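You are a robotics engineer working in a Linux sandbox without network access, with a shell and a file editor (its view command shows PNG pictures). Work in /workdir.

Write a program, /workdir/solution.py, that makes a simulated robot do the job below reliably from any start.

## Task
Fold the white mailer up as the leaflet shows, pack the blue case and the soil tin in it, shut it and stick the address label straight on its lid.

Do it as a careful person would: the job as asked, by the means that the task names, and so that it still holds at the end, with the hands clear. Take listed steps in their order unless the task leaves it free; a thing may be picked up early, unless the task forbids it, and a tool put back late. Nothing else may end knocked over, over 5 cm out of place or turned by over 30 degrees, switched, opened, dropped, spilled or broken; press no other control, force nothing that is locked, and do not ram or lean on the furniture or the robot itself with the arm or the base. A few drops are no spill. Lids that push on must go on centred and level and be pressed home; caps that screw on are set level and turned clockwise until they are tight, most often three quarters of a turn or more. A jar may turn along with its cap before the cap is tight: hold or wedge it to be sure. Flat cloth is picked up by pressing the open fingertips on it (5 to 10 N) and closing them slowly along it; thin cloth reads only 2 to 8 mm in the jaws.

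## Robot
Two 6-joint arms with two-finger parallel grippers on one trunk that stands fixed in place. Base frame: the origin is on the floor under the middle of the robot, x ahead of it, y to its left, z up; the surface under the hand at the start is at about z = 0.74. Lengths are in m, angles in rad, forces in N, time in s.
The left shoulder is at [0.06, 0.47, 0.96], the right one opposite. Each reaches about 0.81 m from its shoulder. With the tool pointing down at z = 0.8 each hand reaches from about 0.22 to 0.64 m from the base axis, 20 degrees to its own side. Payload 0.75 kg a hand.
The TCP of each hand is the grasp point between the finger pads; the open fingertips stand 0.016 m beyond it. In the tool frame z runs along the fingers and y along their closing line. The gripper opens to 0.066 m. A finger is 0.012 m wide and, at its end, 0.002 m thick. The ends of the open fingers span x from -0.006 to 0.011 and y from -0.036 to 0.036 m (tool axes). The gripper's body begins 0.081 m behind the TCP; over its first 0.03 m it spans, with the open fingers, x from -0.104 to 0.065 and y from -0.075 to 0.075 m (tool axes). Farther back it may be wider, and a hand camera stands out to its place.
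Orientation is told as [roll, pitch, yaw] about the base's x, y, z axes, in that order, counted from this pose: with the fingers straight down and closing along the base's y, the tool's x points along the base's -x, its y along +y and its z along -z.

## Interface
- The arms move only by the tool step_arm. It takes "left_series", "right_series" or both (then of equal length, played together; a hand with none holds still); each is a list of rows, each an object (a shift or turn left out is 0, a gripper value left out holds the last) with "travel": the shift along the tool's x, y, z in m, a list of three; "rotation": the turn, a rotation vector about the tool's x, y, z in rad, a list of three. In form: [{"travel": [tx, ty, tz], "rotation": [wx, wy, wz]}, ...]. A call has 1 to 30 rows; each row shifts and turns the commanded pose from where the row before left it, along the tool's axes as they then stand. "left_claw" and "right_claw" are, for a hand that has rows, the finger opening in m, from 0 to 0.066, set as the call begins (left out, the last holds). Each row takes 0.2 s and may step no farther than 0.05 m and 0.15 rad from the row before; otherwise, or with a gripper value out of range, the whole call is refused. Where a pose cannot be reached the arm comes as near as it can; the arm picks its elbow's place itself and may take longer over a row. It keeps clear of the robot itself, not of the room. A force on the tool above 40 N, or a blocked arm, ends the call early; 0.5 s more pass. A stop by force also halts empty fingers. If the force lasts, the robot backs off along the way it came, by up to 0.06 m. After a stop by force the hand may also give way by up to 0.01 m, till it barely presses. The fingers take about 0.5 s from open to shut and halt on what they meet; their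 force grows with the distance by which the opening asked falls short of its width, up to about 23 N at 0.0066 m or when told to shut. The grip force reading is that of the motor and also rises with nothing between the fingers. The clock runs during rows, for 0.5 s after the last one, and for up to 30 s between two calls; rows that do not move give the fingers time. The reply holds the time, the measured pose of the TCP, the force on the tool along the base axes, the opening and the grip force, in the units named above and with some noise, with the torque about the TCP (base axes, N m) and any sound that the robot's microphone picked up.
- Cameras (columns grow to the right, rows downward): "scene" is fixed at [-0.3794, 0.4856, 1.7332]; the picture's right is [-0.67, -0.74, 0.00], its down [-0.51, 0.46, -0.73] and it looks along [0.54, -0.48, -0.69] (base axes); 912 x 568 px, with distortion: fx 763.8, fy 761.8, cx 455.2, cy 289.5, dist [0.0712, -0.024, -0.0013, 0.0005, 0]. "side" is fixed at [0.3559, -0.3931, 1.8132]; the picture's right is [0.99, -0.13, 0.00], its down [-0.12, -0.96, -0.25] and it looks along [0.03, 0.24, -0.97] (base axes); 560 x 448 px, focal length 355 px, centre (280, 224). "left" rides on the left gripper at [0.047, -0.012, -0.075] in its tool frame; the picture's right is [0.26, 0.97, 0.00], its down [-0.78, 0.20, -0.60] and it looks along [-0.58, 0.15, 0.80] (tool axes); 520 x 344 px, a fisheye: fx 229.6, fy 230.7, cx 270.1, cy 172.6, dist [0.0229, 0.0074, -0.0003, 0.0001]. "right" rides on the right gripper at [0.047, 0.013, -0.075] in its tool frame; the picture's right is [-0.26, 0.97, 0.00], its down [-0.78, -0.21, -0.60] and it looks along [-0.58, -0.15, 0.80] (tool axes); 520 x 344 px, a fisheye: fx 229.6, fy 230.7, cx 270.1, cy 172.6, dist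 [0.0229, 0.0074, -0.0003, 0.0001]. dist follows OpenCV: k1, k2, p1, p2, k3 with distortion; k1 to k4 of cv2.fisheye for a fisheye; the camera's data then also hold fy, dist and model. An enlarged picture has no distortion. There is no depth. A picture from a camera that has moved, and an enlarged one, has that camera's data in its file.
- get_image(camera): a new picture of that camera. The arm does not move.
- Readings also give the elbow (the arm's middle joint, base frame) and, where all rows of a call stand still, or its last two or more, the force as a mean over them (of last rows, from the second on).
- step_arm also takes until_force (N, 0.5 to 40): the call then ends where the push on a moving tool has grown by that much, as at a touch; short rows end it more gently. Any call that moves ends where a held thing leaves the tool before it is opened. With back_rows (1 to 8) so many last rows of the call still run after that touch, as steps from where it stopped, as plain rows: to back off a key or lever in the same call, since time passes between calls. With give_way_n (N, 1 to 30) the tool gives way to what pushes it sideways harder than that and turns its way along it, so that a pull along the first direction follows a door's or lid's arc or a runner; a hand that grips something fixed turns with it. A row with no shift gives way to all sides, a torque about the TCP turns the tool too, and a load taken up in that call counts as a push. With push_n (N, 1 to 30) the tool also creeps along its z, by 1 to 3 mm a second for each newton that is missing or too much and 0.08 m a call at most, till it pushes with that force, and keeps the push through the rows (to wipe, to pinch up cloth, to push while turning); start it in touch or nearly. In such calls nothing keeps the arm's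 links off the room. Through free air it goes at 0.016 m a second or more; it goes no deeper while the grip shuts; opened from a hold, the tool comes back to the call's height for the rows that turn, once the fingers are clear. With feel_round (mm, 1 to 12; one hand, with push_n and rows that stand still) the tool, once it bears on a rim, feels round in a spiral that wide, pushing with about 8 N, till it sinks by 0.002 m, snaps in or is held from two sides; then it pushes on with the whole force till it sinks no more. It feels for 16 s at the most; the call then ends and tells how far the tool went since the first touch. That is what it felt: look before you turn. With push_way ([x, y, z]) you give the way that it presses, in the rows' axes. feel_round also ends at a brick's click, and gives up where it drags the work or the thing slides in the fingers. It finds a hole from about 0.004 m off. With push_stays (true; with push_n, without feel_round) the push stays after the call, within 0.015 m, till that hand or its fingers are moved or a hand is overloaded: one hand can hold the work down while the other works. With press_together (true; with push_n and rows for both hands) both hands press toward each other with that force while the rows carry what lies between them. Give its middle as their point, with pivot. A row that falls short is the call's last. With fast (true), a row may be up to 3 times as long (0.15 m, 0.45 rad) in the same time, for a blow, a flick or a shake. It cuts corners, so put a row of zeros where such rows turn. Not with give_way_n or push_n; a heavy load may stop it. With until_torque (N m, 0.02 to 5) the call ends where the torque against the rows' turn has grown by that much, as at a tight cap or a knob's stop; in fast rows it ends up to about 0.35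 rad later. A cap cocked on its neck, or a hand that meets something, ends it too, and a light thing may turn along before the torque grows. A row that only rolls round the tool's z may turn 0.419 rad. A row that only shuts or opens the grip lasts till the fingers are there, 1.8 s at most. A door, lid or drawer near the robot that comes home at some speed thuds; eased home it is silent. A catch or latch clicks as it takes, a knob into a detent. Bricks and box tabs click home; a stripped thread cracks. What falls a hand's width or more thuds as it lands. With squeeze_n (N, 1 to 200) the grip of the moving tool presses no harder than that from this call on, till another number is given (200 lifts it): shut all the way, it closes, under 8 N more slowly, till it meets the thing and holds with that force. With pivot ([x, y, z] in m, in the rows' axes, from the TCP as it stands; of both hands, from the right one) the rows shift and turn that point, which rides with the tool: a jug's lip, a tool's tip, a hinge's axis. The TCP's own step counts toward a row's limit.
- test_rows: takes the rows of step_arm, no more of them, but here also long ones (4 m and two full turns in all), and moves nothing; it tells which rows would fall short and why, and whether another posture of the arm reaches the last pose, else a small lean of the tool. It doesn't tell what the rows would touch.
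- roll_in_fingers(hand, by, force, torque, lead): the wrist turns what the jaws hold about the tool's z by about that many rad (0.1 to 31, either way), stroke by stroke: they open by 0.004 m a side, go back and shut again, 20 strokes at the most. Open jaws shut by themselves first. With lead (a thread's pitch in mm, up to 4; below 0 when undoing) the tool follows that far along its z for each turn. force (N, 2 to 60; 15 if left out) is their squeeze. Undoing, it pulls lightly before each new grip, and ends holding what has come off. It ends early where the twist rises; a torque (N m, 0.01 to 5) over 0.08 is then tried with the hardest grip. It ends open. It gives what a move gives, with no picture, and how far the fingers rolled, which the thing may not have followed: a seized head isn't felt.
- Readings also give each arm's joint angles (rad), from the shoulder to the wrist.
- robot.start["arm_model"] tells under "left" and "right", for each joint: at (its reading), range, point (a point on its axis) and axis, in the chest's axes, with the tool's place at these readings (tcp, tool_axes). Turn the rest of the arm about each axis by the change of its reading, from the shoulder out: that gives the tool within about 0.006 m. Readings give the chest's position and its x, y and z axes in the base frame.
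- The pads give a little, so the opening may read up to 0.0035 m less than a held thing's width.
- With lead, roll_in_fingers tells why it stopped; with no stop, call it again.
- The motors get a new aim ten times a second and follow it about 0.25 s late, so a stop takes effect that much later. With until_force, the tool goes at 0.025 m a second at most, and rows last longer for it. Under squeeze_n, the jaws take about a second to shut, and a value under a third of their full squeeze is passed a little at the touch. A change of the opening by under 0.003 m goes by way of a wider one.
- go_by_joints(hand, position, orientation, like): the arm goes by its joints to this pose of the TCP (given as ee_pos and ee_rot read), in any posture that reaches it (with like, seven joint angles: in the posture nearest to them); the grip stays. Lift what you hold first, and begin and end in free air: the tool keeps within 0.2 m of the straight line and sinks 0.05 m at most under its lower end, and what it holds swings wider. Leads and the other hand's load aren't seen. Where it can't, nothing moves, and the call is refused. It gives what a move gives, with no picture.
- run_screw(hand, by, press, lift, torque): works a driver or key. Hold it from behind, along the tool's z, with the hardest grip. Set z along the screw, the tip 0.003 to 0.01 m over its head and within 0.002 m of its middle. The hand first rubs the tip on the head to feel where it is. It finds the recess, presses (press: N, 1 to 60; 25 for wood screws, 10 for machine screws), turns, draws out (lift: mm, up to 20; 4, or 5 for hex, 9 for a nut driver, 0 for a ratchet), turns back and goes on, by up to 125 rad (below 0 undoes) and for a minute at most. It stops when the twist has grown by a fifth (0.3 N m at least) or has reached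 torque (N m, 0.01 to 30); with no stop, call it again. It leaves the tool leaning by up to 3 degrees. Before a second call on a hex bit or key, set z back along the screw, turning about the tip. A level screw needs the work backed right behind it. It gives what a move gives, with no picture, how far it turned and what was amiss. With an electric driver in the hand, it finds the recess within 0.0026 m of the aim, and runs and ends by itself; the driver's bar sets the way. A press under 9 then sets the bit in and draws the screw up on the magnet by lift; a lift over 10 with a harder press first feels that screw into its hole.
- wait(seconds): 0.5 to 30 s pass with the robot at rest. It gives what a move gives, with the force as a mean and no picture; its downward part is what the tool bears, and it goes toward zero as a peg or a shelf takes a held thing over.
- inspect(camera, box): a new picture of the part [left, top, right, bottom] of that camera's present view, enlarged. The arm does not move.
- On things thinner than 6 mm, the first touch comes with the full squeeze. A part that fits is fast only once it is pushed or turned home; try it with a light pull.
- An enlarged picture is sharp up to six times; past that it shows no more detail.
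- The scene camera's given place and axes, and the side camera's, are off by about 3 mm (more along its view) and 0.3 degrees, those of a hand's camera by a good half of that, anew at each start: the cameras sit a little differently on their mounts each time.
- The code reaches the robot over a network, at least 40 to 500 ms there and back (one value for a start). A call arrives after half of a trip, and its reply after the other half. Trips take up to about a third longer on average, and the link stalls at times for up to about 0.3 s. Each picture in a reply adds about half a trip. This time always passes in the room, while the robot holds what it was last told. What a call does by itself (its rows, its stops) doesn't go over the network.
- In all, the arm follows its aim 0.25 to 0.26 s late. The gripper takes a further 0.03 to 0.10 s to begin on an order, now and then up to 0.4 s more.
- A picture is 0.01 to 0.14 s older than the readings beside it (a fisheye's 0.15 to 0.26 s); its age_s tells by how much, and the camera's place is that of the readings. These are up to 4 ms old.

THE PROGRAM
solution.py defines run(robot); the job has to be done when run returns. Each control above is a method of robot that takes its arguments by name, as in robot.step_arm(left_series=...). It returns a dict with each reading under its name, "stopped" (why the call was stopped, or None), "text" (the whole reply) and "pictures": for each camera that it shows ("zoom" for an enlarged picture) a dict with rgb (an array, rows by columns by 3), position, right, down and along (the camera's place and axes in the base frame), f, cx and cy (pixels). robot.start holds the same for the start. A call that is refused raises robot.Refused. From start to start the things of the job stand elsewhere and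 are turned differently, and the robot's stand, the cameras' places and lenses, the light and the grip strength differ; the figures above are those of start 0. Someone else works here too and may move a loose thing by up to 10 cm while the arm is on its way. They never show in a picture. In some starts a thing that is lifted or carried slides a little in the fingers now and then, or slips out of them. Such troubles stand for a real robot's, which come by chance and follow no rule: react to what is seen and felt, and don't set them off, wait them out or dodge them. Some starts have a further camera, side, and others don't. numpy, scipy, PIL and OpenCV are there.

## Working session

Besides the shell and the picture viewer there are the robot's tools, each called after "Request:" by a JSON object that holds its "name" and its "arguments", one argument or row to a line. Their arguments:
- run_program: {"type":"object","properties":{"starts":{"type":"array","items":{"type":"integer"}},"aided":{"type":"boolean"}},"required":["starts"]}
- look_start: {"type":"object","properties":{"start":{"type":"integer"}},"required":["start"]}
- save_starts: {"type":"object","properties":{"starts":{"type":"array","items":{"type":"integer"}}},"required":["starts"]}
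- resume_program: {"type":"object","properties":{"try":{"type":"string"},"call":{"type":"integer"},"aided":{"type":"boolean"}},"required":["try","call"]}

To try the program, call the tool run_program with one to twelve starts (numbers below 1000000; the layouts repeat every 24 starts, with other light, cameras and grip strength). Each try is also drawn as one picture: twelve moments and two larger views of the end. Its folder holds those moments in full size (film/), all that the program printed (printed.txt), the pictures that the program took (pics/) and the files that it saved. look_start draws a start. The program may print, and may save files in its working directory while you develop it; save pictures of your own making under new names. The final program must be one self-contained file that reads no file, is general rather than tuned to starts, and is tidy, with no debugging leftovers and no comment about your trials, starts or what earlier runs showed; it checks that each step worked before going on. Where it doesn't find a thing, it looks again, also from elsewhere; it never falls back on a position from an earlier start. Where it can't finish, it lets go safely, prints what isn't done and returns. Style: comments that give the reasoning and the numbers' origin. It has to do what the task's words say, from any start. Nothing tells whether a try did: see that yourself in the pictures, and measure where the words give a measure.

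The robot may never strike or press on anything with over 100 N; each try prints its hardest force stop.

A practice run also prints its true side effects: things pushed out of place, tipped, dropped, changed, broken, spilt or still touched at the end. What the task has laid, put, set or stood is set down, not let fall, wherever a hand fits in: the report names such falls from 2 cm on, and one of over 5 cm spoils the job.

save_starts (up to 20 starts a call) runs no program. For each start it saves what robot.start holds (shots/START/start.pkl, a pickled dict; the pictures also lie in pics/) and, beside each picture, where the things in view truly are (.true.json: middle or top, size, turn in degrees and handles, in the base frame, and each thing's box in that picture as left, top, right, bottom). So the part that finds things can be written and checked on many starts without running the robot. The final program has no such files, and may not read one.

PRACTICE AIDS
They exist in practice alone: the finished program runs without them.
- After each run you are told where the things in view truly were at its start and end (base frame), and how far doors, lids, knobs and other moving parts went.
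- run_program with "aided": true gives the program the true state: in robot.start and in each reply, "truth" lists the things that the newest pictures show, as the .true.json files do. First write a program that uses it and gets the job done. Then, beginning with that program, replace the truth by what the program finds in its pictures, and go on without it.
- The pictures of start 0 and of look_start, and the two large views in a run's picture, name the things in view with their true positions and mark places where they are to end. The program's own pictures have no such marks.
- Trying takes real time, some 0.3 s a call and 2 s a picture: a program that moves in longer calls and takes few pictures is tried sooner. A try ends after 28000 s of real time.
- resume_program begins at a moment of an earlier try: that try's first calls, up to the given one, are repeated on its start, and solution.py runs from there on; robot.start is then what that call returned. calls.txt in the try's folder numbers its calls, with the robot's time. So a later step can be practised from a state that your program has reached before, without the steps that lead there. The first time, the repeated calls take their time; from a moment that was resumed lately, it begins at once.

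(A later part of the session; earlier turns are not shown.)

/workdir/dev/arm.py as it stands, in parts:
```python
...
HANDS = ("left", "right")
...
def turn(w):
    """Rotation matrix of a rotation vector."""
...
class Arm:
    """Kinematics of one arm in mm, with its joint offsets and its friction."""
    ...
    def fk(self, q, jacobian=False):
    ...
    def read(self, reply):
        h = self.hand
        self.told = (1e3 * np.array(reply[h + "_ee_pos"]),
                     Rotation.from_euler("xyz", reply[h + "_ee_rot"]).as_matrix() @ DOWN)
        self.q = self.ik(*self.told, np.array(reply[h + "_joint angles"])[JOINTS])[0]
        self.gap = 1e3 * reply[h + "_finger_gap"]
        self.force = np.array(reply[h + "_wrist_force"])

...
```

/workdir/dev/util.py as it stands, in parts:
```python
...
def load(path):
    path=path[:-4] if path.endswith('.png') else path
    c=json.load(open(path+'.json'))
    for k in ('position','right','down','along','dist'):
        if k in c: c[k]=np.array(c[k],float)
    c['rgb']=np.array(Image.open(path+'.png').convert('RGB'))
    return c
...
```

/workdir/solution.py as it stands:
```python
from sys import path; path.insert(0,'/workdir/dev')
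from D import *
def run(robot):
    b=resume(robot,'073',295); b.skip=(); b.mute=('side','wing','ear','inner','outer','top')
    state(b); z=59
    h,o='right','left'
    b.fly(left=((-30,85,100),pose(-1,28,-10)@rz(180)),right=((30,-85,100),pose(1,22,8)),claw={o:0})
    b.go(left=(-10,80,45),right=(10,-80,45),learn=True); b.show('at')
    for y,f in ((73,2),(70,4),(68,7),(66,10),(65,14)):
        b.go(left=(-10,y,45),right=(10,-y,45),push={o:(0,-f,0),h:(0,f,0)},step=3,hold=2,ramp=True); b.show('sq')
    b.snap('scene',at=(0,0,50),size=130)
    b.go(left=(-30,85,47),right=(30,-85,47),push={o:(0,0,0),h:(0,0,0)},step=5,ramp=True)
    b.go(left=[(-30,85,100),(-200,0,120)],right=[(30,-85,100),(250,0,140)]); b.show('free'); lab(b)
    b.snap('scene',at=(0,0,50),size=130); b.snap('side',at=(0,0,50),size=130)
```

View /tmp/m.png

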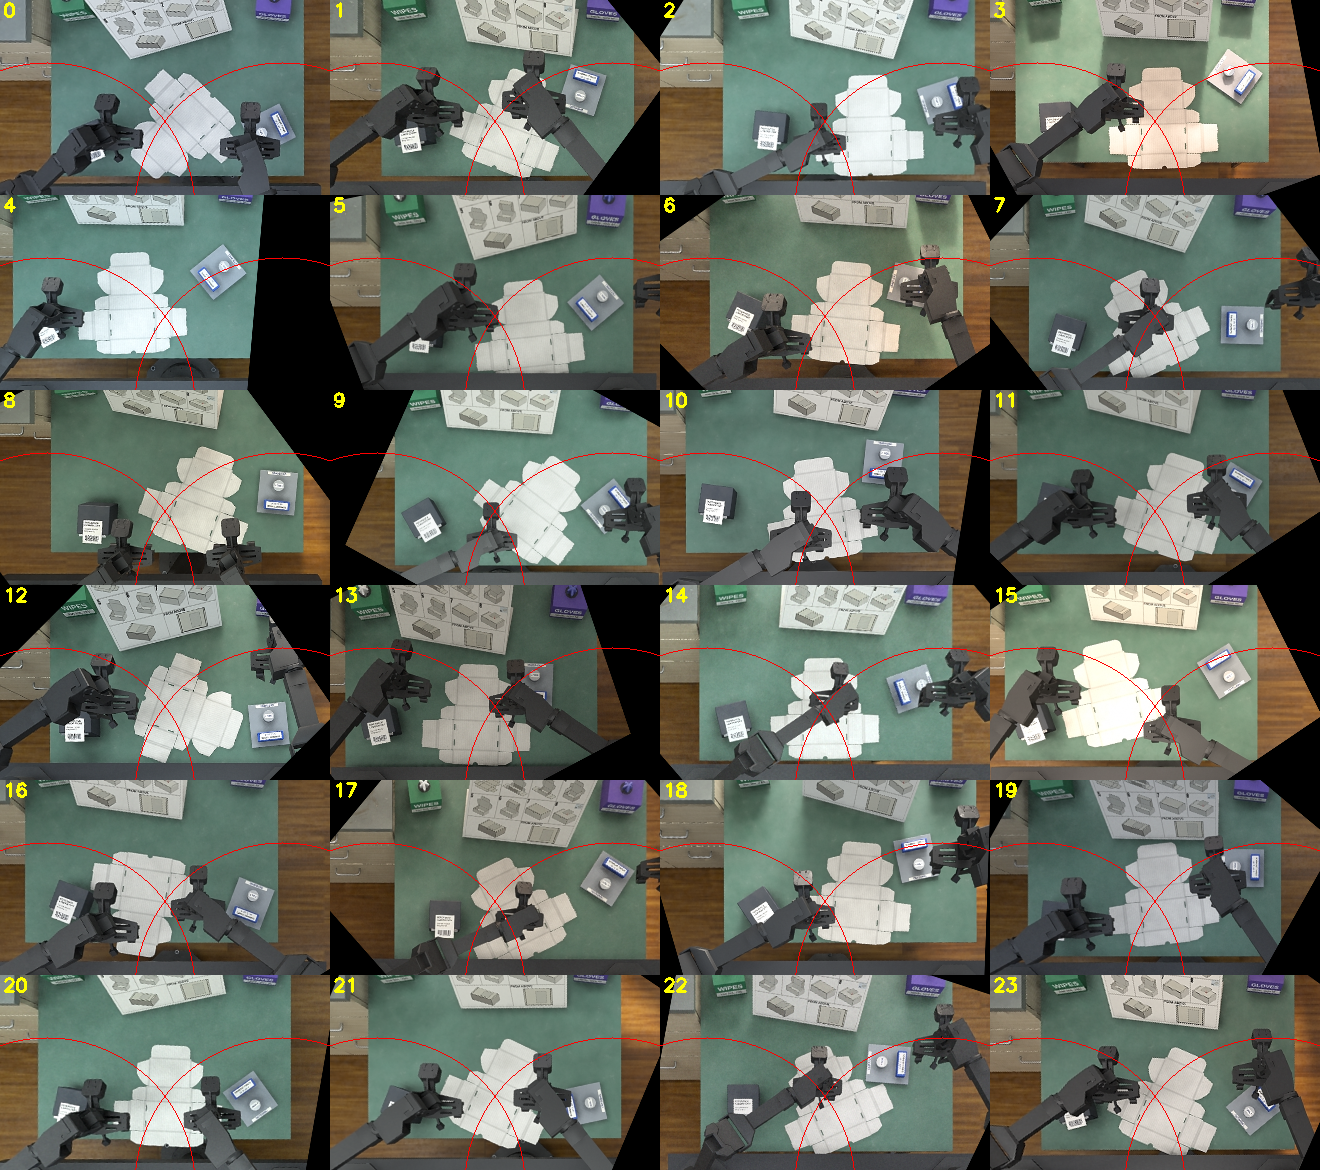

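```bash
cd /workdir; cat > /tmp/t.py <<'E'
import sys; sys.path.insert(0,'/workdir/dev')
from arm import *
import pickle,json,glob
np.set_printoptions(suppress=True,linewidth=200,precision=2)
for s in (0,14,7):
    st=pickle.load(open(f'/workdir/shots/{s}/start.pkl','rb'))
    if s==0: print(list(st.keys())); print({k:{a:(b if np.size(b)<6 else np.shape(b)) for a,b in v.items()} for k,v in st['pictures'].items() if k in('left','scene')})
    for h in HANDS:
        a=Arm(st,h)
        R,t,axes,points=np.eye(3),np.zeros(3),[],[]
        for ax,c,d in zip(a.axis,a.point,-a.at):
            Q=turn(ax*d); axes.append(R@ax); points.append(R@c+t); t,R=t+R@(c-Q@c),R@Q
        print(s,h,np.array(axes).round(3).tolist()); print('   ',np.array(points).round(1).tolist(),a.fk(np.zeros(6))[0],a.fk(np.zeros(6))[1].round(3).tolist())
Q=[]
for s in range(24):
    st=pickle.load(open(f'/workdir/shots/{s}/start.pkl','rb'))
    for h in HANDS: a=Arm(st,h); Q.append(np.r_[np.degrees(a.q),a.told[0]*[1,np.sign(a.point[1][1]),1]])
print(np.min(Q,0),np.max(Q,0))
print(open(sorted(glob.glob('/workdir/runs/076*/pics/*zoom.json'))[0]).read())
from PIL import Image
print([Image.open(f).size for f in sorted(glob.glob('/workdir/runs/07[26]*/pics/*.png'))])
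E
python /tmp/t.py; cat runs/046_start0/solution.py | head -30; ls runs/046_start0 runs/046_start0/pics
```

```text
['stopped', 'text', 't', 'left_ee_pos', 'left_ee_rot', 'left_wrist_force', 'left_torque', 'left_finger_gap', 'left_grip_force', 'left_joint angles', 'left_elbow', 'right_ee_pos', 'right_ee_rot', 'right_wrist_force', 'right_torque', 'right_finger_gap', 'right_grip_force', 'right_joint angles', 'right_elbow', 'chest position', 'chest axes', 'pictures', 'arm_model']
{'scene': {'position': array([-0.38,  0.49,  1.73]), 'right': array([-0.67, -0.74,  0.  ]), 'down': array([-0.51,  0.46, -0.73]), 'along': array([ 0.54, -0.48, -0.69]), 'f': 763.8, 'cx': 455.2, 'cy': 289.5, 'fy': 761.8, 'dist': array([ 0.07, -0.02, -0.  ,  0.  ,  0.  ]), 'model': 'radial', 'age_s': 0.095, 'rgb': (568, 912, 3)}, 'left': {'position': array([ 0.31, -0.  ,  1.09]), 'right': array([-0.25,  0.97,  0.03]), 'down': array([0.79, 0.19, 0.59]), 'along': array([ 0.57,  0.17, -0.81]), 'f': 229.6, 'cx': 270.1, 'cy': 172.6, 'fy': 230.7, 'dist': array([ 0.02,  0.01, -0.  ,  0.  ]), 'model': 'fisheye', 'age_s': 0.244, 'rgb': (344, 520, 3)}}
0 left [[0.0, 0.0, -1.0], [-0.0, 1.0, 0.0], [-0.0, 1.0, 0.0], [-0.0, -0.0, -1.0], [0.0, 1.0, -0.0], [-0.0, -0.0, -1.0]]
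    [[60.0, 470.0, 912.1], [60.0, 470.0, 960.1], [119.6, 470.1, 1260.1], [119.6, 470.1, 1460.1], [119.6, 470.1, 1560.1], [119.6, 470.0, 1664.9]] [ 119.57  469.99 1759.9 ] [[1.0, 0.001, -0.001], [-0.001, 1.0, 0.0], [0.001, -0.0, 1.0]]
0 right [[0.0, 0.0, 1.0], [0.0, 1.0, 0.0], [0.0, 1.0, -0.0], [-0.0, 0.0, 1.0], [0.0, 1.0, -0.0], [-0.0, 0.0, 1.0]]
    [[60.0, -470.0, 912.0], [60.0, -470.0, 960.1], [119.5, -470.0, 1260.1], [119.6, -470.0, 1460.2], [119.5, -470.0, 1560.1], [119.4, -470.0, 1664.8]] [ 119.32 -470.04 1759.83] [[1.0, -0.001, -0.001], [0.001, 1.0, -0.0], [0.001, 0.0, 1.0]]
14 left [[0.0, 0.0, -1.0], [-0.0, 1.0, 0.0], [-0.0, 1.0, -0.0], [-0.0, 0.0, -1.0], [-0.0, 1.0, 0.0], [-0.0, -0.0, -1.0]]
    [[60.0, 469.9, 912.1], [60.0, 469.9, 960.1], [119.5, 469.9, 1260.1], [119.5, 469.9, 1460.1], [119.6, 469.9, 1560.2], [119.6, 469.9, 1664.9]] [ 119.56  469.95 1759.92] [[1.0, 0.001, -0.001], [-0.001, 1.0, 0.0], [0.001, -0.0, 1.0]]
14 right [[0.0, 0.0, 1.0], [-0.0, 1.0, 0.0], [-0.0, 1.0, 0.0], [0.0, 0.0, 1.0], [-0.0, 1.0, 0.0], [0.0, 0.0, 1.0]]
    [[60.0, -470.1, 912.0], [60.0, -470.1, 960.1], [119.6, -470.0, 1260.1], [119.6, -470.1, 1460.1], [119.6, -470.1, 1560.1], [119.6, -470.1, 1664.9]] [ 119.53 -470.09 1759.95] [[1.0, -0.001, -0.001], [0.001, 1.0, 0.0], [0.001, -0.0, 1.0]]
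7 left [[0.0, 0.0, -1.0], [-0.0, 1.0, 0.0], [-0.0, 1.0, -0.0], [-0.0, -0.0, -1.0], [-0.0, 1.0, -0.0], [0.0, 0.0, -1.0]]
    [[60.0, 469.9, 912.0], [60.0, 469.9, 960.0], [119.5, 469.9, 1260.0], [119.5, 469.9, 1460.0], [119.5, 469.9, 1560.0], [119.5, 469.9, 1664.7]] [ 119.5   469.86 1759.74] [[1.0, 0.001, -0.001], [-0.001, 1.0, 0.0], [0.001, -0.0, 1.0]]
7 right [[0.0, 0.0, 1.0], [0.0, 1.0, 0.0], [0.0, 1.0, 0.0], [0.0, 0.0, 1.0], [0.0, 1.0, -0.0], [0.0, -0.0, 1.0]]
    [[60.0, -470.1, 911.9], [60.0, -470.1, 960.0], [119.6, -470.1, 1260.0], [119.6, -470.1, 1460.1], [119.6, -470.1, 1560.1], [119.6, -470.1, 1664.9]] [ 119.57 -470.07 1759.86] [[1.0, -0.001, -0.001], [0.001, 1.0, 0.0], [0.001, -0.0, 1.0]]
[-51.58 -13.14  13.5   -0.1   73.88 -51.49 267.8  -21.2  946.1 ] [  65.2    53.    116.27    0.12  114.96   64.75  454.3   752.8  1075.1 ]
{"position": [0.0007, -0.458, 1.6711], "right": [0.8013, -0.5983, 0.0], "down": [-0.4699, -0.6293, -0.619], "along": [0.3703, 0.496, -0.7854], "f": 4337.7, "cx": 472.6, "cy": 37.2, "age_s": 0.124}
[(912, 572), (912, 572), (520, 344), (912, 572), (912, 572), (912, 572), (520, 344), (912, 572), (912, 572), (912, 572), (560, 448)]
import time
def run(robot):
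    t=time.time()
    row=[{"travel":[0,0,-0.001]}]*15+[{"travel":[0,0,0.001]}]*15
    for i in range(4): r=robot.step_arm(left_series=row)
    t1=time.time()
    for i in range(3): robot.get_image(camera='left')
    t2=time.time()
    for i in range(3): robot.get_image(camera='scene')
    print(round(t%10000),round(t1-t,1),r['t'],round(t2-t1,1),round(time.time()-t2,1))
runs/046_start0:
calls.txt
film
film.png
pics
printed.txt
solution.py

runs/046_start0/pics:
000_left.json
000_left.png
000_right.json
000_right.png
000_scene.json
000_scene.png
000_side.json
000_side.png
007_left.json
007_left.png
008_left.json
008_left.png
009_left.json
009_left.png
010_scene.json
010_scene.png
011_scene.json
011_scene.png
012_scene.json
012_scene.png
```

```bash
cd /workdir/runs; for r in 053 054 057 058 059 060 063 065; do echo "== $r"; tail -n +3 ${r}_start14/solution.py; cut -c1-190 ${r}_start14/printed.txt | tail -n 14; done
```

```text
== 053
def run(robot):
    b=resume(robot,'052',120); b.reframe()
    crank2(b); b.snap(size=200)
    raise1(b,'right'); b.snap(size=200)
125 t283.6 gripped | l [-95 98 37] e[-1 0 -2] F[1 4 1] g2.1 || box[-1 0 1]-91 LBE=85 RFE=85 FW=82 RBE=87
126 t284.8 crank | l [-95 91 44] e[-1 2 -1] F[0 8 0] g2.1 | r [33 -1 5] e[2 0 1] F[9 -9 23] g0.0 || box[-1 0 1]-91 LBE=84 RFE=85 FW=82 BW=11 RBE=87 LFE=85
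127 t286.2 crank | l [-95 76 52] e[-1 2 0] F[1 7 1] g2.1 | r [33 -1 5] e[2 0 1] F[5 -6 27] g0.0 || box[-1 0 1]-91 LBE=84 RFE=85 FW=82 RBE=87 BW=29 LFE=85
128 t287.5 soft | l [-95 75 53] e[0 2 0] F[2 7 -1] g2.3 || box[-1 0 1]-91 LBE=84 RFE=85 FW=82 RBE=87 BW=29 LFE=85
129 t289.4 crank | l [-98 53 54] e[-4 7 2] F[1 8 2] g2.6 | r [31 -1 5] e[1 0 1] F[6 -9 23] g0.0 || box[-3 -1 1]-89 LBE=84 RFE=85 FW=82 RBE=87 LFE=85 BW=45
130 t291.7 crank | l [-93 19 37] e[2 -3 -2] F[-3 -1 9] g3.6 | r [31 -1 5] e[1 0 1] F[2 -5 25] g0.0 || box[-3 -1 1]-89 LBE=90 LFE=85 RFE=85 FW=82 RBE=87 BW=82 LIW=8
131 t292.9 trim | l [-92 15 32] e[2 -4 -4] F[-2 -2 8] g3.6 || box[-3 -1 1]-89 LBE=90 LFE=85 RFE=85 FW=82 RBE=87 BW=88 LIW=8
132 t294.1 firm | l [-94 15 32] e[0 -5 -5] F[0 -1 4] g2.6 || box[-3 -1 1]-89 LBE=88 LFE=85 RFE=85 FW=82 RBE=87 BW=89 LIW=8
133 t296.2 alone | l [-93 15 32] e[1 -4 -4] F[1 2 3] g2.1 | r [161 -14 80] e[1 1 0] F[-2 1 -1] g0.0 || box[0 -4 8]-91 tilt4 LBE=87 LFE=85 LOW=4 RIW=11 RFE=85 LIW=8 RBE=87
134 t298.4 twisted | l [-73 17 30] e[2 -5 -6] F[-2 -2 10] g2.1 | r [162 -15 80] e[1 1 0] F[-2 1 -1] g0.0 || box[0 -3 6]-91 tilt3 LBE=116 LFE=85 LOW=3 RIW=11 BW=92 RFE=85 FW=82
138 t304.4 r1 | r [185 -12 52] e[5 3 -1] F[3 1 -1] g49.9 || box[-1 -1 3]-91 tilt1 LBE=117 RIW=30 RWT=12 LFE=85 LOW=2 ROW=12 BW=92 RFE=85 RBE=87
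139 t307.1 r2 | r [99 -11 101] e[3 4 0] F[4 -2 1] g49.9 || box[-1 -1 3]-91 tilt1 LBE=117 RIW=27 LFE=85 RWT=10 LOW=1 RLW=-2 BW=92 RFE=86 ROW=72
  !! hands 1 table 72
== 054
def run(robot):
    b=resume(robot,'052',120); b.reframe()
    crank2(b)
    pass1(b,'right'); b.snap(size=200); pass2(b,'right'); b.snap(size=200); b.snap('right')
135 t297.6 alone | l [-94 19 34] e[0 -4 -6] F[-1 0 0] g1.8 | r [163 -14 79] e[2 2 -2] F[-1 2 -2] g0.0 || box[0 0 2]-91 LBE=84 LFE=85 RIW=11 RFE=85 LIW=8
136 t299.0 twisted | l [-86 18 33] e[1 -5 -6] F[-3 -2 6] g1.8 | r [163 -15 79] e[3 1 -2] F[-2 2 -2] g0.0 || box[0 -1 1]-91 LBE=95 LFE=85 RIW=11 RFE=85 BW=88
139 t304.6 r1 | r [184 -16 50] e[6 2 -1] F[3 0 -2] g50.2 || box[0 0 1]-91 LBE=96 RIW=32 LFE=85 RWT=13 ROW=13 RFE=85 RBE=87 BW=88
140 t307.0 r2 | r [99 -15 99] e[3 3 0] F[4 -1 2] g49.9 || box[0 0 1]-91 LBE=96 RIW=26 LFE=85 RWT=8 RFE=86 ROW=75 BW=88
141 t309.9 r3 | r [53 -14 73] e[3 4 0] F[4 -2 2] g32.2 || box[-1 0 1]-91 LBE=96 RIW=34 LFE=85 RWT=45 RFE=90 ROW=90 FW=82
142 t312.1 r4 | r [201 -18 142] e[1 0 1] F[-2 2 -1] g32.0 || box[-1 0 1]-91 LBE=97 LFE=85 BW=88 RIW=16 LIW=8 FW=82
145 t316.5 v1 | r [52 -14 75] e[2 4 0] F[3 -2 2] g65.8 || box[-1 0 1]-92 RWT=45 LBE=97 RIW=31 ROW=90 LFE=85 RFE=90 RBE=90
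146 t317.9 v | r [47 -12 64] e[1 6 3] F[2 -1 3] g58.0 || box[-1 0 1]-92 RWT=57 RIW=35 LBE=97 ROW=90 RFE=90 LFE=85 RBE=90
147 t319.4 v | r [48 -13 50] e[0 5 4] F[2 -1 2] g52.0 || box[-1 0 1]-92 RWT=71 RIW=39 LBE=97 RFE=90 ROW=90 LFE=85 RBE=90 FW=82
148 t320.9 v | r [54 -14 37] e[-2 4 3] F[2 -1 2] g42.1 || box[-1 0 1]-92 RIW=48 RWT=83 RFE=89 LBE=97 ROW=88 LFE=85 RBE=89 FW=83
  !! hands 11 table 80
149 t322.6 v | r [64 -15 28] e[-3 3 3] F[1 -2 1] g30.4 || box[-1 0 1]-92 RIW=56 RFE=89 ROW=88 RWT=92 LBE=97 LFE=85 RBE=89 FW=85
150 t324.2 v | r [73 -15 28] e[-5 3 6] F[-5 2 2] g19.5 || box[-2 1 1]-92 RFE=89 RIW=69 ROW=89 RWT=93 LBE=97 LFE=85 RBE=89 FW=85
151 t325.8 squeezed | r [84 -15 28] e[-5 3 6] F[-2 0 10] g18.2 || box[-2 1 1]-92 RFE=89 RIW=74 ROW=89 RWT=90 LBE=97 LFE=85 RBE=89 FW=85
== 057
def run(robot):
    b=resume(robot,'056',157); h='right'; s=1; out=X; y=-18; H=[h]; P=lambda *a:[P3(b,h,s*x,y,z) for x,z in a]
    b.reframe()
    b.go(right=P((89.5,72)),step=20)
    b.go(right=P((88,70)),claw={h:3},hold=2); b.show('over',H)
    for F in (5,10,16):
        b.go(right=P((88,61)),step=3,push={h:(0,0,-F)},hold=2); b.show('press',H)
    b.go(right=P((88,75)),push={h:(0,0,0)}); b.show('up',H)
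    b.go(right=(170,-20,120))
    letgo(b,'left'); b.show('free'); b.go(left=(-170,-20,130)); b.show('free'); b.snap(size=200)
159 t338.2 over | r [91 -19 67] e[3 -1 -4] F[-2 2 0] g3.1 || box[0 0 1]-91 LBE=96 RWT=73 LFE=85 RIW=106 ROW=90 RBE=90 BW=88
   >> heard: click, click
160 t340.0 press | r [89 -20 62] e[1 -2 0] F[1 -1 13] g2.9 || box[0 0 1]-91 LBE=96 RWT=81 LFE=85 RIW=98 ROW=90 RBE=90 BW=88
161 t341.2 press | r [89 -20 62] e[1 -2 0] F[1 -2 18] g3.4 || box[0 0 1]-91 LBE=96 RWT=81 LFE=85 RIW=98 ROW=90 RBE=90 BW=88
162 t342.4 press | r [88 -20 62] e[0 -2 0] F[5 -4 23] g3.6 || box[0 0 1]-91 LBE=96 RWT=81 LFE=85 RIW=98 ROW=90 RBE=90 BW=88
163 t343.4 up | r [90 -16 73] e[2 2 -3] F[-1 0 -1] g3.1 || box[0 0 1]-91 LBE=96 RWT=81 LFE=85 RIW=98 ROW=90 RBE=90 BW=88
166 t347.4 free | l [-84 -4 90] e[2 0 -3] F[3 2 -1] g29.9 | r [173 -22 119] e[3 -2 -1] F[-2 1 -1] g3.1 || box[0 0 1]-91 LFE=85 LBE=86 RWT=81 FW=84 ROW=90 BW=84
167 t348.8 free | l [-168 -18 130] e[2 2 0] F[2 1 -1] g29.9 | r [173 -22 119] e[3 -2 -1] F[-1 1 -1] g3.1 || box[0 0 1]-91 RWT=81 ROW=90 LFE=85 RIW=98 LIW=8 RBE=90 LBE=86
== 058
def run(robot):
    b=resume(robot,'057',167); b.reframe(); b.skip=()
    holdside(b,'right'); pass1(b,'left'); pass2(b,'left'); b.go(left=(-170,-20,130)); unside(b,'right'); b.show('done'); b.snap(size=200); b.snap('side',size=200)
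173 t359.6 r1 | l [-182 -14  49] e[-4 4 -1] F[-2 0 -1] g50.2 || box[0 0 1]-92 RWT=81 RIW=100 ROW=90 LIW=41 LWT=13 RBE=90 LOW=8 LFE=85 LBE=86 FW=84
174 t362.1 r2 | l [-99 -16 98] e[-3 2 1] F[-4 -2 0] g50.2 || box[0 0 1]-92 RWT=81 RIW=100 ROW=90 LIW=38 RBE=90 LWT=10 LFE=86 LOW=70 FW=84 LBE=86
175 t364.9 r3 | l [-52 -15 74] e[-2 3 2] F[-4 -2 3] g32.2 || box[1 0 1]-92 RWT=81 RIW=100 ROW=90 LIW=46 LWT=34 RBE=90 LFE=91 LOW=90 FW=84 LBE=91
176 t367.3 r4 | l [-200 -19 141] e[0 -1 1] F[2 4 -1] g32.0 || box[1 0 1]-92 RWT=81 RIW=100 ROW=90 RBE=90 LIW=22 FW=84 BW=84 LWT=14
178 t371.4 v1 | l [-50 -16 74] e[0 2 0] F[-5 -3 3] g65.8 || box[1 0 1]-92 LWT=34 RWT=81 LIW=45 RIW=100 ROW=90 LOW=90 LFE=90 RBE=90 LBE=90 FW=84
179 t372.6 v | l [-46 -14 63] e[0 4 3] F[-4 -2 3] g58.0 || box[1 0 1]-92 LWT=46 RWT=81 LIW=49 RIW=100 ROW=90 LFE=90 LOW=90 RBE=90 LBE=90 FW=84
180 t373.6 v | l [-46 -15 49] e[2 3 3] F[-3 -2 3] g52.0 || box[1 0 1]-92 LWT=61 RWT=81 LIW=51 RIW=100 ROW=90 LFE=90 LOW=90 LBE=90 RBE=90 FW=84
181 t375.0 v | l [-51 -16 35] e[4 2 3] F[-3 -3 2] g44.2 || box[1 0 1]-92 LIW=52 RWT=81 LWT=78 LFE=89 RIW=100 ROW=90 LOW=89 LBE=89 RBE=90 FW=84 BW=84
182 t376.3 v | l [-56 -16 22] e[3 2 2] F[-2 -1 1] g40.8 || box[1 0 1]-92 LIW=62 LFE=90 RWT=81 LOW=90 RIW=100 ROW=90 LWT=82 LBE=90 RBE=90 FW=84 BW=84
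STOP stopped in row 2 (left hand): the held thing left the tool; the commanded pose is now the measured one
184 t378.5 v | l [-63 -18 11] e[2 0 1] F[2 1 1] g32.0 || box[0 0 2]-92 LFE=90 LIW=74 RWT=81 LOW=90 RIW=100 ROW=90 LWT=83 LBE=90 RBE=90 FW=84
185 t379.9 squeezed | l [-88 -16 11] e[-1 2 -1] F[4 3 -1] g8.3 || box[3 2 2]-92 LFE=90 LOW=90 LIW=111 RWT=80 RIW=100 ROW=90 LWT=69 LBE=90 RBE=90 FW=84
189 t385.6 press | l [-86 -18 63] e[2 0 2] F[2 -1 14] g2.9 || box[0 0 2]-92 RWT=78 RIW=103 LIW=67 ROW=90 LFE=93 LWT=51 RBE=90 LOW=54 LBE=94 FW=84
193 t391.1 done | l [-170 -18 130] e[0 2 0] F[3 2 -1] g2.6 | r [169 -13 134] e[1 5 6] F[-2 2 0] g28.6 || box[0 0 1]-92 LWT=45 LIW=58 RWT=77 LOW=51 LFE=85 ROW=90 RIW=102 LBE=86 RBE=90
== 059
def run(robot):
    b=resume(robot,'058',185); b.reframe(); b.skip=(); h='left'; H=[h]
    p=stay(b,h)
    b.go(left=p,claw={h:0},kw={'squeeze_n':9},hold=1); b.show('soft',H)
    for F in (6,12,18):
        b.go(left=p-Z*F/3,push={h:(0,0,-F)},step=2,hold=1); b.show('wipe',H)
    p=stay(b,h)
    b.go(left=p+2*Z,push={h:(0,0,0)},claw={h:14},hold=2,kw={'squeeze_n':200}); b.show('open',H)
    b.go(left=p+2*Z,claw={h:22},hold=2); b.show('open',H)
186 t381.0 soft | l [-91 -19 11] e[-2 2 -1] F[3 3 0] g8.6 || box[-1 -1 2]-92 LFE=90 LOW=90 LIW=111 RWT=80 RIW=100 ROW=90 LWT=69 LBE=90 RBE=90 FW=84
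187 t382.0 wipe | l [-91 -19 10] e[-2 2 1] F[0 1 10] g8.8 || box[-1 -1 2]-92 LFE=90 LOW=90 LIW=110 RWT=80 RIW=100 ROW=90 LWT=70 LBE=90 RBE=90 FW=84
188 t383.3 wipe | l [-91 -21  3] e[-2 0 -5] F[1 3 12] g8.8 || box[-1 -1 1]-92 LFE=90 RWT=80 LOW=90 LIW=104 RIW=100 ROW=90 LWT=77 LBE=90 RBE=90 FW=84
189 t384.5 wipe | l [-91 -21  3] e[-2 0 -3] F[1 2 20] g8.8 || box[-1 -1 2]-92 LFE=90 RWT=80 LOW=90 LIW=103 RIW=100 ROW=90 LWT=77 LBE=90 RBE=90 FW=84
190 t385.7 open | l [-93 -23  4] e[-3 -3 -4] F[0 0 -2] g13.8 || box[-1 -1 2]-92 LFE=90 RWT=80 LOW=90 LIW=102 RIW=100 ROW=90 LWT=77 LBE=90 RBE=90 FW=84
191 t386.9 open | l [-92 -23  4] e[-3 -2 -4] F[0 0 -1] g21.8 || box[-1 -1 2]-92 LFE=90 RWT=80 LOW=90 LIW=102 RIW=100 ROW=90 LWT=77 LBE=90 RBE=90 FW=84
== 060
def run(robot):
    b=resume(robot,'059',191); state(b); b.skip=()
    seat(b,'left'); state(b); holdside(b,'left',fwd=15); unside(b,'right'); state(b)
    tuck(b); state(b); b.snap(at=(0,30,100),size=220); wing(b,'right'); b.snap(at=(0,30,100),size=220); unside(b,'left'); state(b); wing(b,'left'); unwing(b); b.snap(at=(0,30,100),size=220)
219 t434.7 vee | l [-92 -19 38] e[-2 0 0] F[0 -1 14] g8.6 | r [62 66 125] e[12 20 6] F[4 4 2] g49.9 || box[-1 -1 3]-92 tilt1 LFE=90 LWT=81 LIW=99 LOW=90 RLW=23 LBE=90 L=12 FW=84 RBE=90 RWT=8
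220 t435.7 vee | l [-92 -19 38] e[-2 0 0] F[-1 -1 12] g8.6 | r [59 67 121] e[11 18 3] F[3 4 2] g35.4 || box[-1 -1 3]-92 tilt1 LFE=90 LWT=81 LIW=99 LOW=90 RLW=22 LBE=90 L=12 FW=84 RBE=90 RWT=
221 t436.7 vee | l [-92 -19 38] e[-2 0 0] F[-1 -1 13] g8.6 | r [57 69 120] e[12 16 3] F[4 2 1] g23.9 || box[-1 -2 3]-93 tilt1 LFE=90 LWT=81 LIW=99 LOW=90 RLW=22 LBE=90 L=11 FW=84 RBE=90 RWT=
222 t440.6 squeezed | l [-91 -19 38] e[-2 0 0] F[0 -1 14] g8.6 | r [50 77 110] e[8 7 -5] F[2 -1 2] g0.0 || box[-1 -2 2]-93 LFE=90 LWT=81 LIW=99 LOW=90 RLW=17 LBE=90 L=7 FW=84 RBE=90 TF=52 RW
227 t448.9 at | l [-121  76 113] e[3 -3 -1] F[-1 -3 2] g65.5 || box[0 0 1]-96 RLW=12 L=1 TF=52 RBE=90 BW=85 RWT=80 LBE=90 RIW=100 ROW=90 LWT=80
228 t450.6 sweep | l [-120  47 115] e[0 0 -2] F[1 4 -2] g65.5 | r [45 87 109] e[3 2 -6] F[0 -1 1] g0.0 || box[7 -12  1]-90 LLW=2 RLW=12 L=1 TF=52 RBE=90 BW=85 RWT=80 LBE=90 RIW=100 LWT=80 RO
229 t452.1 sweep | l [-103  32 115] e[1 0 -2] F[1 4 -2] g65.5 | r [45 87 108] e[3 2 -7] F[2 -2 0] g0.0 || box[15 -22  1]-84 LLW=2 RLW=12 L=1 TF=52 RBE=90 BW=85 RWT=80 LBE=90 LWT=80 RIW=100 R
230 t453.5 sweep | l [-84 24 117] e[0 -1 -1] F[-1 -3 0] g65.5 | r [45 87 108] e[3 2 -7] F[1 -2 1] g0.0 || box[20 -28  1]-81 LLW=2 RLW=12 L=1 TF=52 RBE=90 BW=85 RWT=80 LBE=90 LWT=80 RIW=100 R
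231 t455.4 sweep | l [-53 36 117] e[0 -1 0] F[-2 -4 2] g65.5 | r [45 87 108] e[3 1 -7] F[1 -1 1] g0.0 || box[20 -29  1]-80 RLW=12 LLW=2 L=1 TF=52 RBE=90 BW=85 RWT=80 LBE=90 RIW=100 ROW=90 LW
232 t456.4 vee | l [-50 39 113] e[0 -1 -4] F[2 3 -2] g49.4 | r [45 87 108] e[3 1 -7] F[0 -1 0] g0.0 || box[20 -29  1]-80 RLW=12 L=1 LLW=2 TF=52 RBE=90 BW=85 RWT=80 LBE=90 RIW=100 LWT=80 ROW=
233 t457.4 vee | l [-49 43 113] e[-1 0 -3] F[2 4 -2] g35.6 | r [45 87 108] e[3 1 -7] F[0 -1 1] g0.0 || box[20 -29  1]-80 RLW=12 L=1 LLW=2 TF=52 RBE=90 BW=85 RWT=80 LBE=90 LWT=80 RIW=100 ROW=
234 t458.5 vee | l [-45 48 115] e[0 0 -2] F[0 -1 0] g23.4 | r [45 87 108] e[3 1 -7] F[1 0 0] g0.0 || box[20 -29  1]-80 RLW=12 L=1 LLW=2 TF=52 RBE=90 BW=85 RWT=80 LBE=90 LWT=80 RIW=100 ROW=90
235 t462.4 squeezed | l [-47 59 98] e[-5 -5 -18] F[-1 -3 0] g0.0 | r [45 87 108] e[3 1 -7] F[1 0 1] g0.0 || box[20 -29  1]-80 RLW=12 L=1 LLW=2 BW=85 RBE=90 TF=52 LBE=90 RWT=80 LWT=80 RIW=100
237 t465.2 wings | l [-133  55 156] e[0 0 -2] F[1 4 -2] g49.9 | r [134 91 163] e[2 6 5] F[-1 2 -2] g49.9 || box[15 -52  1]-86 LLW=1 RLW=12 TF=52 LBE=90 RWT=80 RBE=90 LWT=80 ROW=90 RIW=100 LO
== 063
def run(robot):
    b=resume(robot,'062',234); b.go(right=stay(b,'right')+[45,10,20],left=stay(b,'left')-4*Z); state(b); b.skip=(); b.show('s')
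    wv1(b,'right'); state(b); unwing(b); b.snap(at=(0,30,100),size=220)
235 t469.6 s | l [-9 77 125] e[2 2 8] F[0 0 7] g4.4 | r [138 107 147] e[2 6 5] F[-1 3 -2] g0.0 || box[0 0 6]-96 tilt4 L=4 LLW=172 TF=53 RLW=60 BW=84
237 t471.9 at | l [-9 77 125] e[2 2 8] F[2 0 6] g4.4 | r [108 47 132] e[-2 4 10] F[2 -2 2] g41.9 || box[0 1 6]-95 tilt5 L=4 RLW=60 LLW=172 TF=53 BW=84
238 t473.6 sweep | l [-9 77 125] e[2 2 8] F[-1 0 8] g4.4 | r [80 44 133] e[-4 6 11] F[4 -2 0] g41.9 || box[0 1 6]-96 tilt4 RLW=99 L=4 LLW=172 TF=53 BW=84
239 t474.4 sweep | l [-9 77 125] e[2 2 8] F[-2 -1 8] g4.4 | r [72 43 134] e[-4 5 12] F[4 -2 1] g41.9 || box[0 1 6]-96 tilt4 RLW=111 L=4 LLW=172 TF=53 BW=84
240 t475.2 sweep | l [-9 77 125] e[2 2 8] F[-3 0 8] g4.4 | r [62 42 134] e[-7 1 12] F[3 -3 2] g42.1 || box[0 1 6]-96 tilt4 RLW=122 L=4 LLW=172 TF=53 BW=84
241 t476.3 vee | l [-7 74 125] e[5 -1 8] F[-3 -3 10] g4.4 | r [60 49 132] e[-5 5 10] F[-2 6 -2] g28.3 || box[1 -1 5]-96 tilt3 RLW=138 L=3 LLW=172 TF=53 BW=84
242 t477.9 vee | l [-4 72 125] e[7 -4 8] F[0 0 7] g4.4 | r [56 54 133] e[-4 6 11] F[3 -1 2] g22.1 || box[4 -2 4]-97 tilt2 RLW=151 L=2 LLW=172 TF=53 BW=84
243 t481.7 squeezed | l [-4 72 125] e[7 -3 8] F[2 0 8] g4.4 | r [53 72 129] e[1 7 8] F[-1 3 1] g7.0 || box[4 -2 5]-97 tilt3 RLW=172 L=4 LLW=172 TF=53 BW=84
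245 t484.6 wings | l [-105  59 159] e[1 1 0] F[1 3 -2] g49.9 | r [140 63 171] e[2 4 7] F[-2 3 -2] g49.7 || box[93 26 16]-98 tilt8 RLW=92 TF=53 LLW=84 BW=84
== 065
def run(robot):
    b=resume(robot,'063',243); state(b); b.skip=()
    unwing(b); state(b); shut(b); b.snap(at=(0,0,50),size=180); b.snap('side',at=(0,0,50),size=180)
245 t485.2 wings | l [-149  56 146] e[1 1 -2] F[0 4 -1] g65.5 | r [151 50 158] e[1 4 6] F[-1 1 -1] g66.0 || box[-2 3 1]-96 LLW=103 RLW=98 TF=53
247 t491.8 at | l [-129  51 151] e[1 1 1] F[0 1 -2] g0.0 | r [16 62 210] e[1 3 2] F[-1 1 1] g0.0 || box[0 0 1]-96 TF=52 LLW=103 RLW=98 BW=84
248 t493.6 (2, 88) [0. 1. -5.] | l [-129  51 151] e[1 1 1] F[-1 1 -1] g0.0 | r [21 48 175] e[6 9 -7] F[-4 4 5] g0.0 || box[-1 -30  1]-102 TF=54 L=4 LLW=103 RLW=98 BW=84
249 t495.3 (16, 97) [0. 1. -6.] | l [-129  51 152] e[1 1 2] F[0 1 -1] g0.0 | r [18 23 174] e[3 11 7] F[-1 2 11] g0.0 || box[-1 -30  1]-102 TF=54 L=16 LLW=103 RLW=98 BW=84
250 t497.2 (35, 97) [0. 3. -6.] | l [-129  51 153] e[1 1 3] F[0 1 -2] g0.0 | r [20 -11 146] e[5 9 3] F[0 -1 5] g0.0 || box[10 -5 1]-101 TF=54 L=49 RLW=97 LLW=103 BW=84
251 t499.6 left on | l [-50 51 99] e[0 0 3] F[2 3 0] g0.0 | r [20 -11 146] e[5 8 3] F[-1 -1 4] g0.0 || box[10 -5 1]-101 TF=54 LLW=103 L=49 RLW=97 BW=84
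252 t501.3 (50, 99) [0. 5. -5.] | l [-49 32 83] e[1 -8 -6] F[2 4 1] g0.0 | r [26 -20 107] e[11 16 -11] F[0 0 1] g0.0 || box[16 12 1]-98 LLW=103 TF=53 L=74 RLW=97
253 t502.9 (64, 100) [0. 6. -4.] | l [-50 23 75] e[0 -10 -7] F[0 3 0] g0.0 | r [28 -20 85] e[13 26 -5] F[-1 0 2] g0.0 || box[16 10 1]-97 LLW=103 TF=53 L=84 RLW=97
254 t504.0 (70, 100) [0. 6. -3.] | l [-51 22 70] e[-1 -8 -8] F[1 3 2] g0.0 | r [27 -22 77] e[12 27 -2] F[-2 0 3] g0.0 || box[15 10 1]-97 LLW=103 TF=43 L=89 RLW=97
255 t505.0 (76, 100) [0. 6. -3.] | l [-52 20 66] e[-2 -8 -8] F[1 0 3] g0.0 | r [26 -21 69] e[11 29 2] F[2 -2 7] g0.0 || box[15 11 1]-97 LLW=103 TF=21 L=93 RLW=97
256 t506.9 let go | l [-52 20 65] e[-2 -7 -6] F[-2 -1 13] g0.0 | r [21 -83 83] e[6 2 -9] F[-4 1 -2] g0.0 || box[14 -13  1]-100 TF=26 LLW=103 L=92 BW=84
257 t508.5 pushed | l [-52 21 60] e[-2 -5 -1] F[-3 -4 23] g0.0 | r [21 -83 84] e[6 2 -9] F[-3 1 -1] g0.0 || box[14 -13  1]-101 TF=-30 LLW=103 L=100 BW=83
259 t512.8 home | l [-52 21 59] e[-2 -4 -2] F[-3 -3 23] g0.0 | r [22 -33 54] e[7 -1 -7] F[7 -2 18] g0.0 || box[14 -13  1]-101 L=102 LLW=103 TF=-42 RLW=98
261 t518.5 free | l [-112  24 140] e[-2 -1 -1] F[2 2 -2] g0.0 | r [16 -31 117] e[1 1 -4] F[-1 0 -1] g0.0 || box[10 -13  1]-101 TF=-6 L=65 RLW=98 LLW=103
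```

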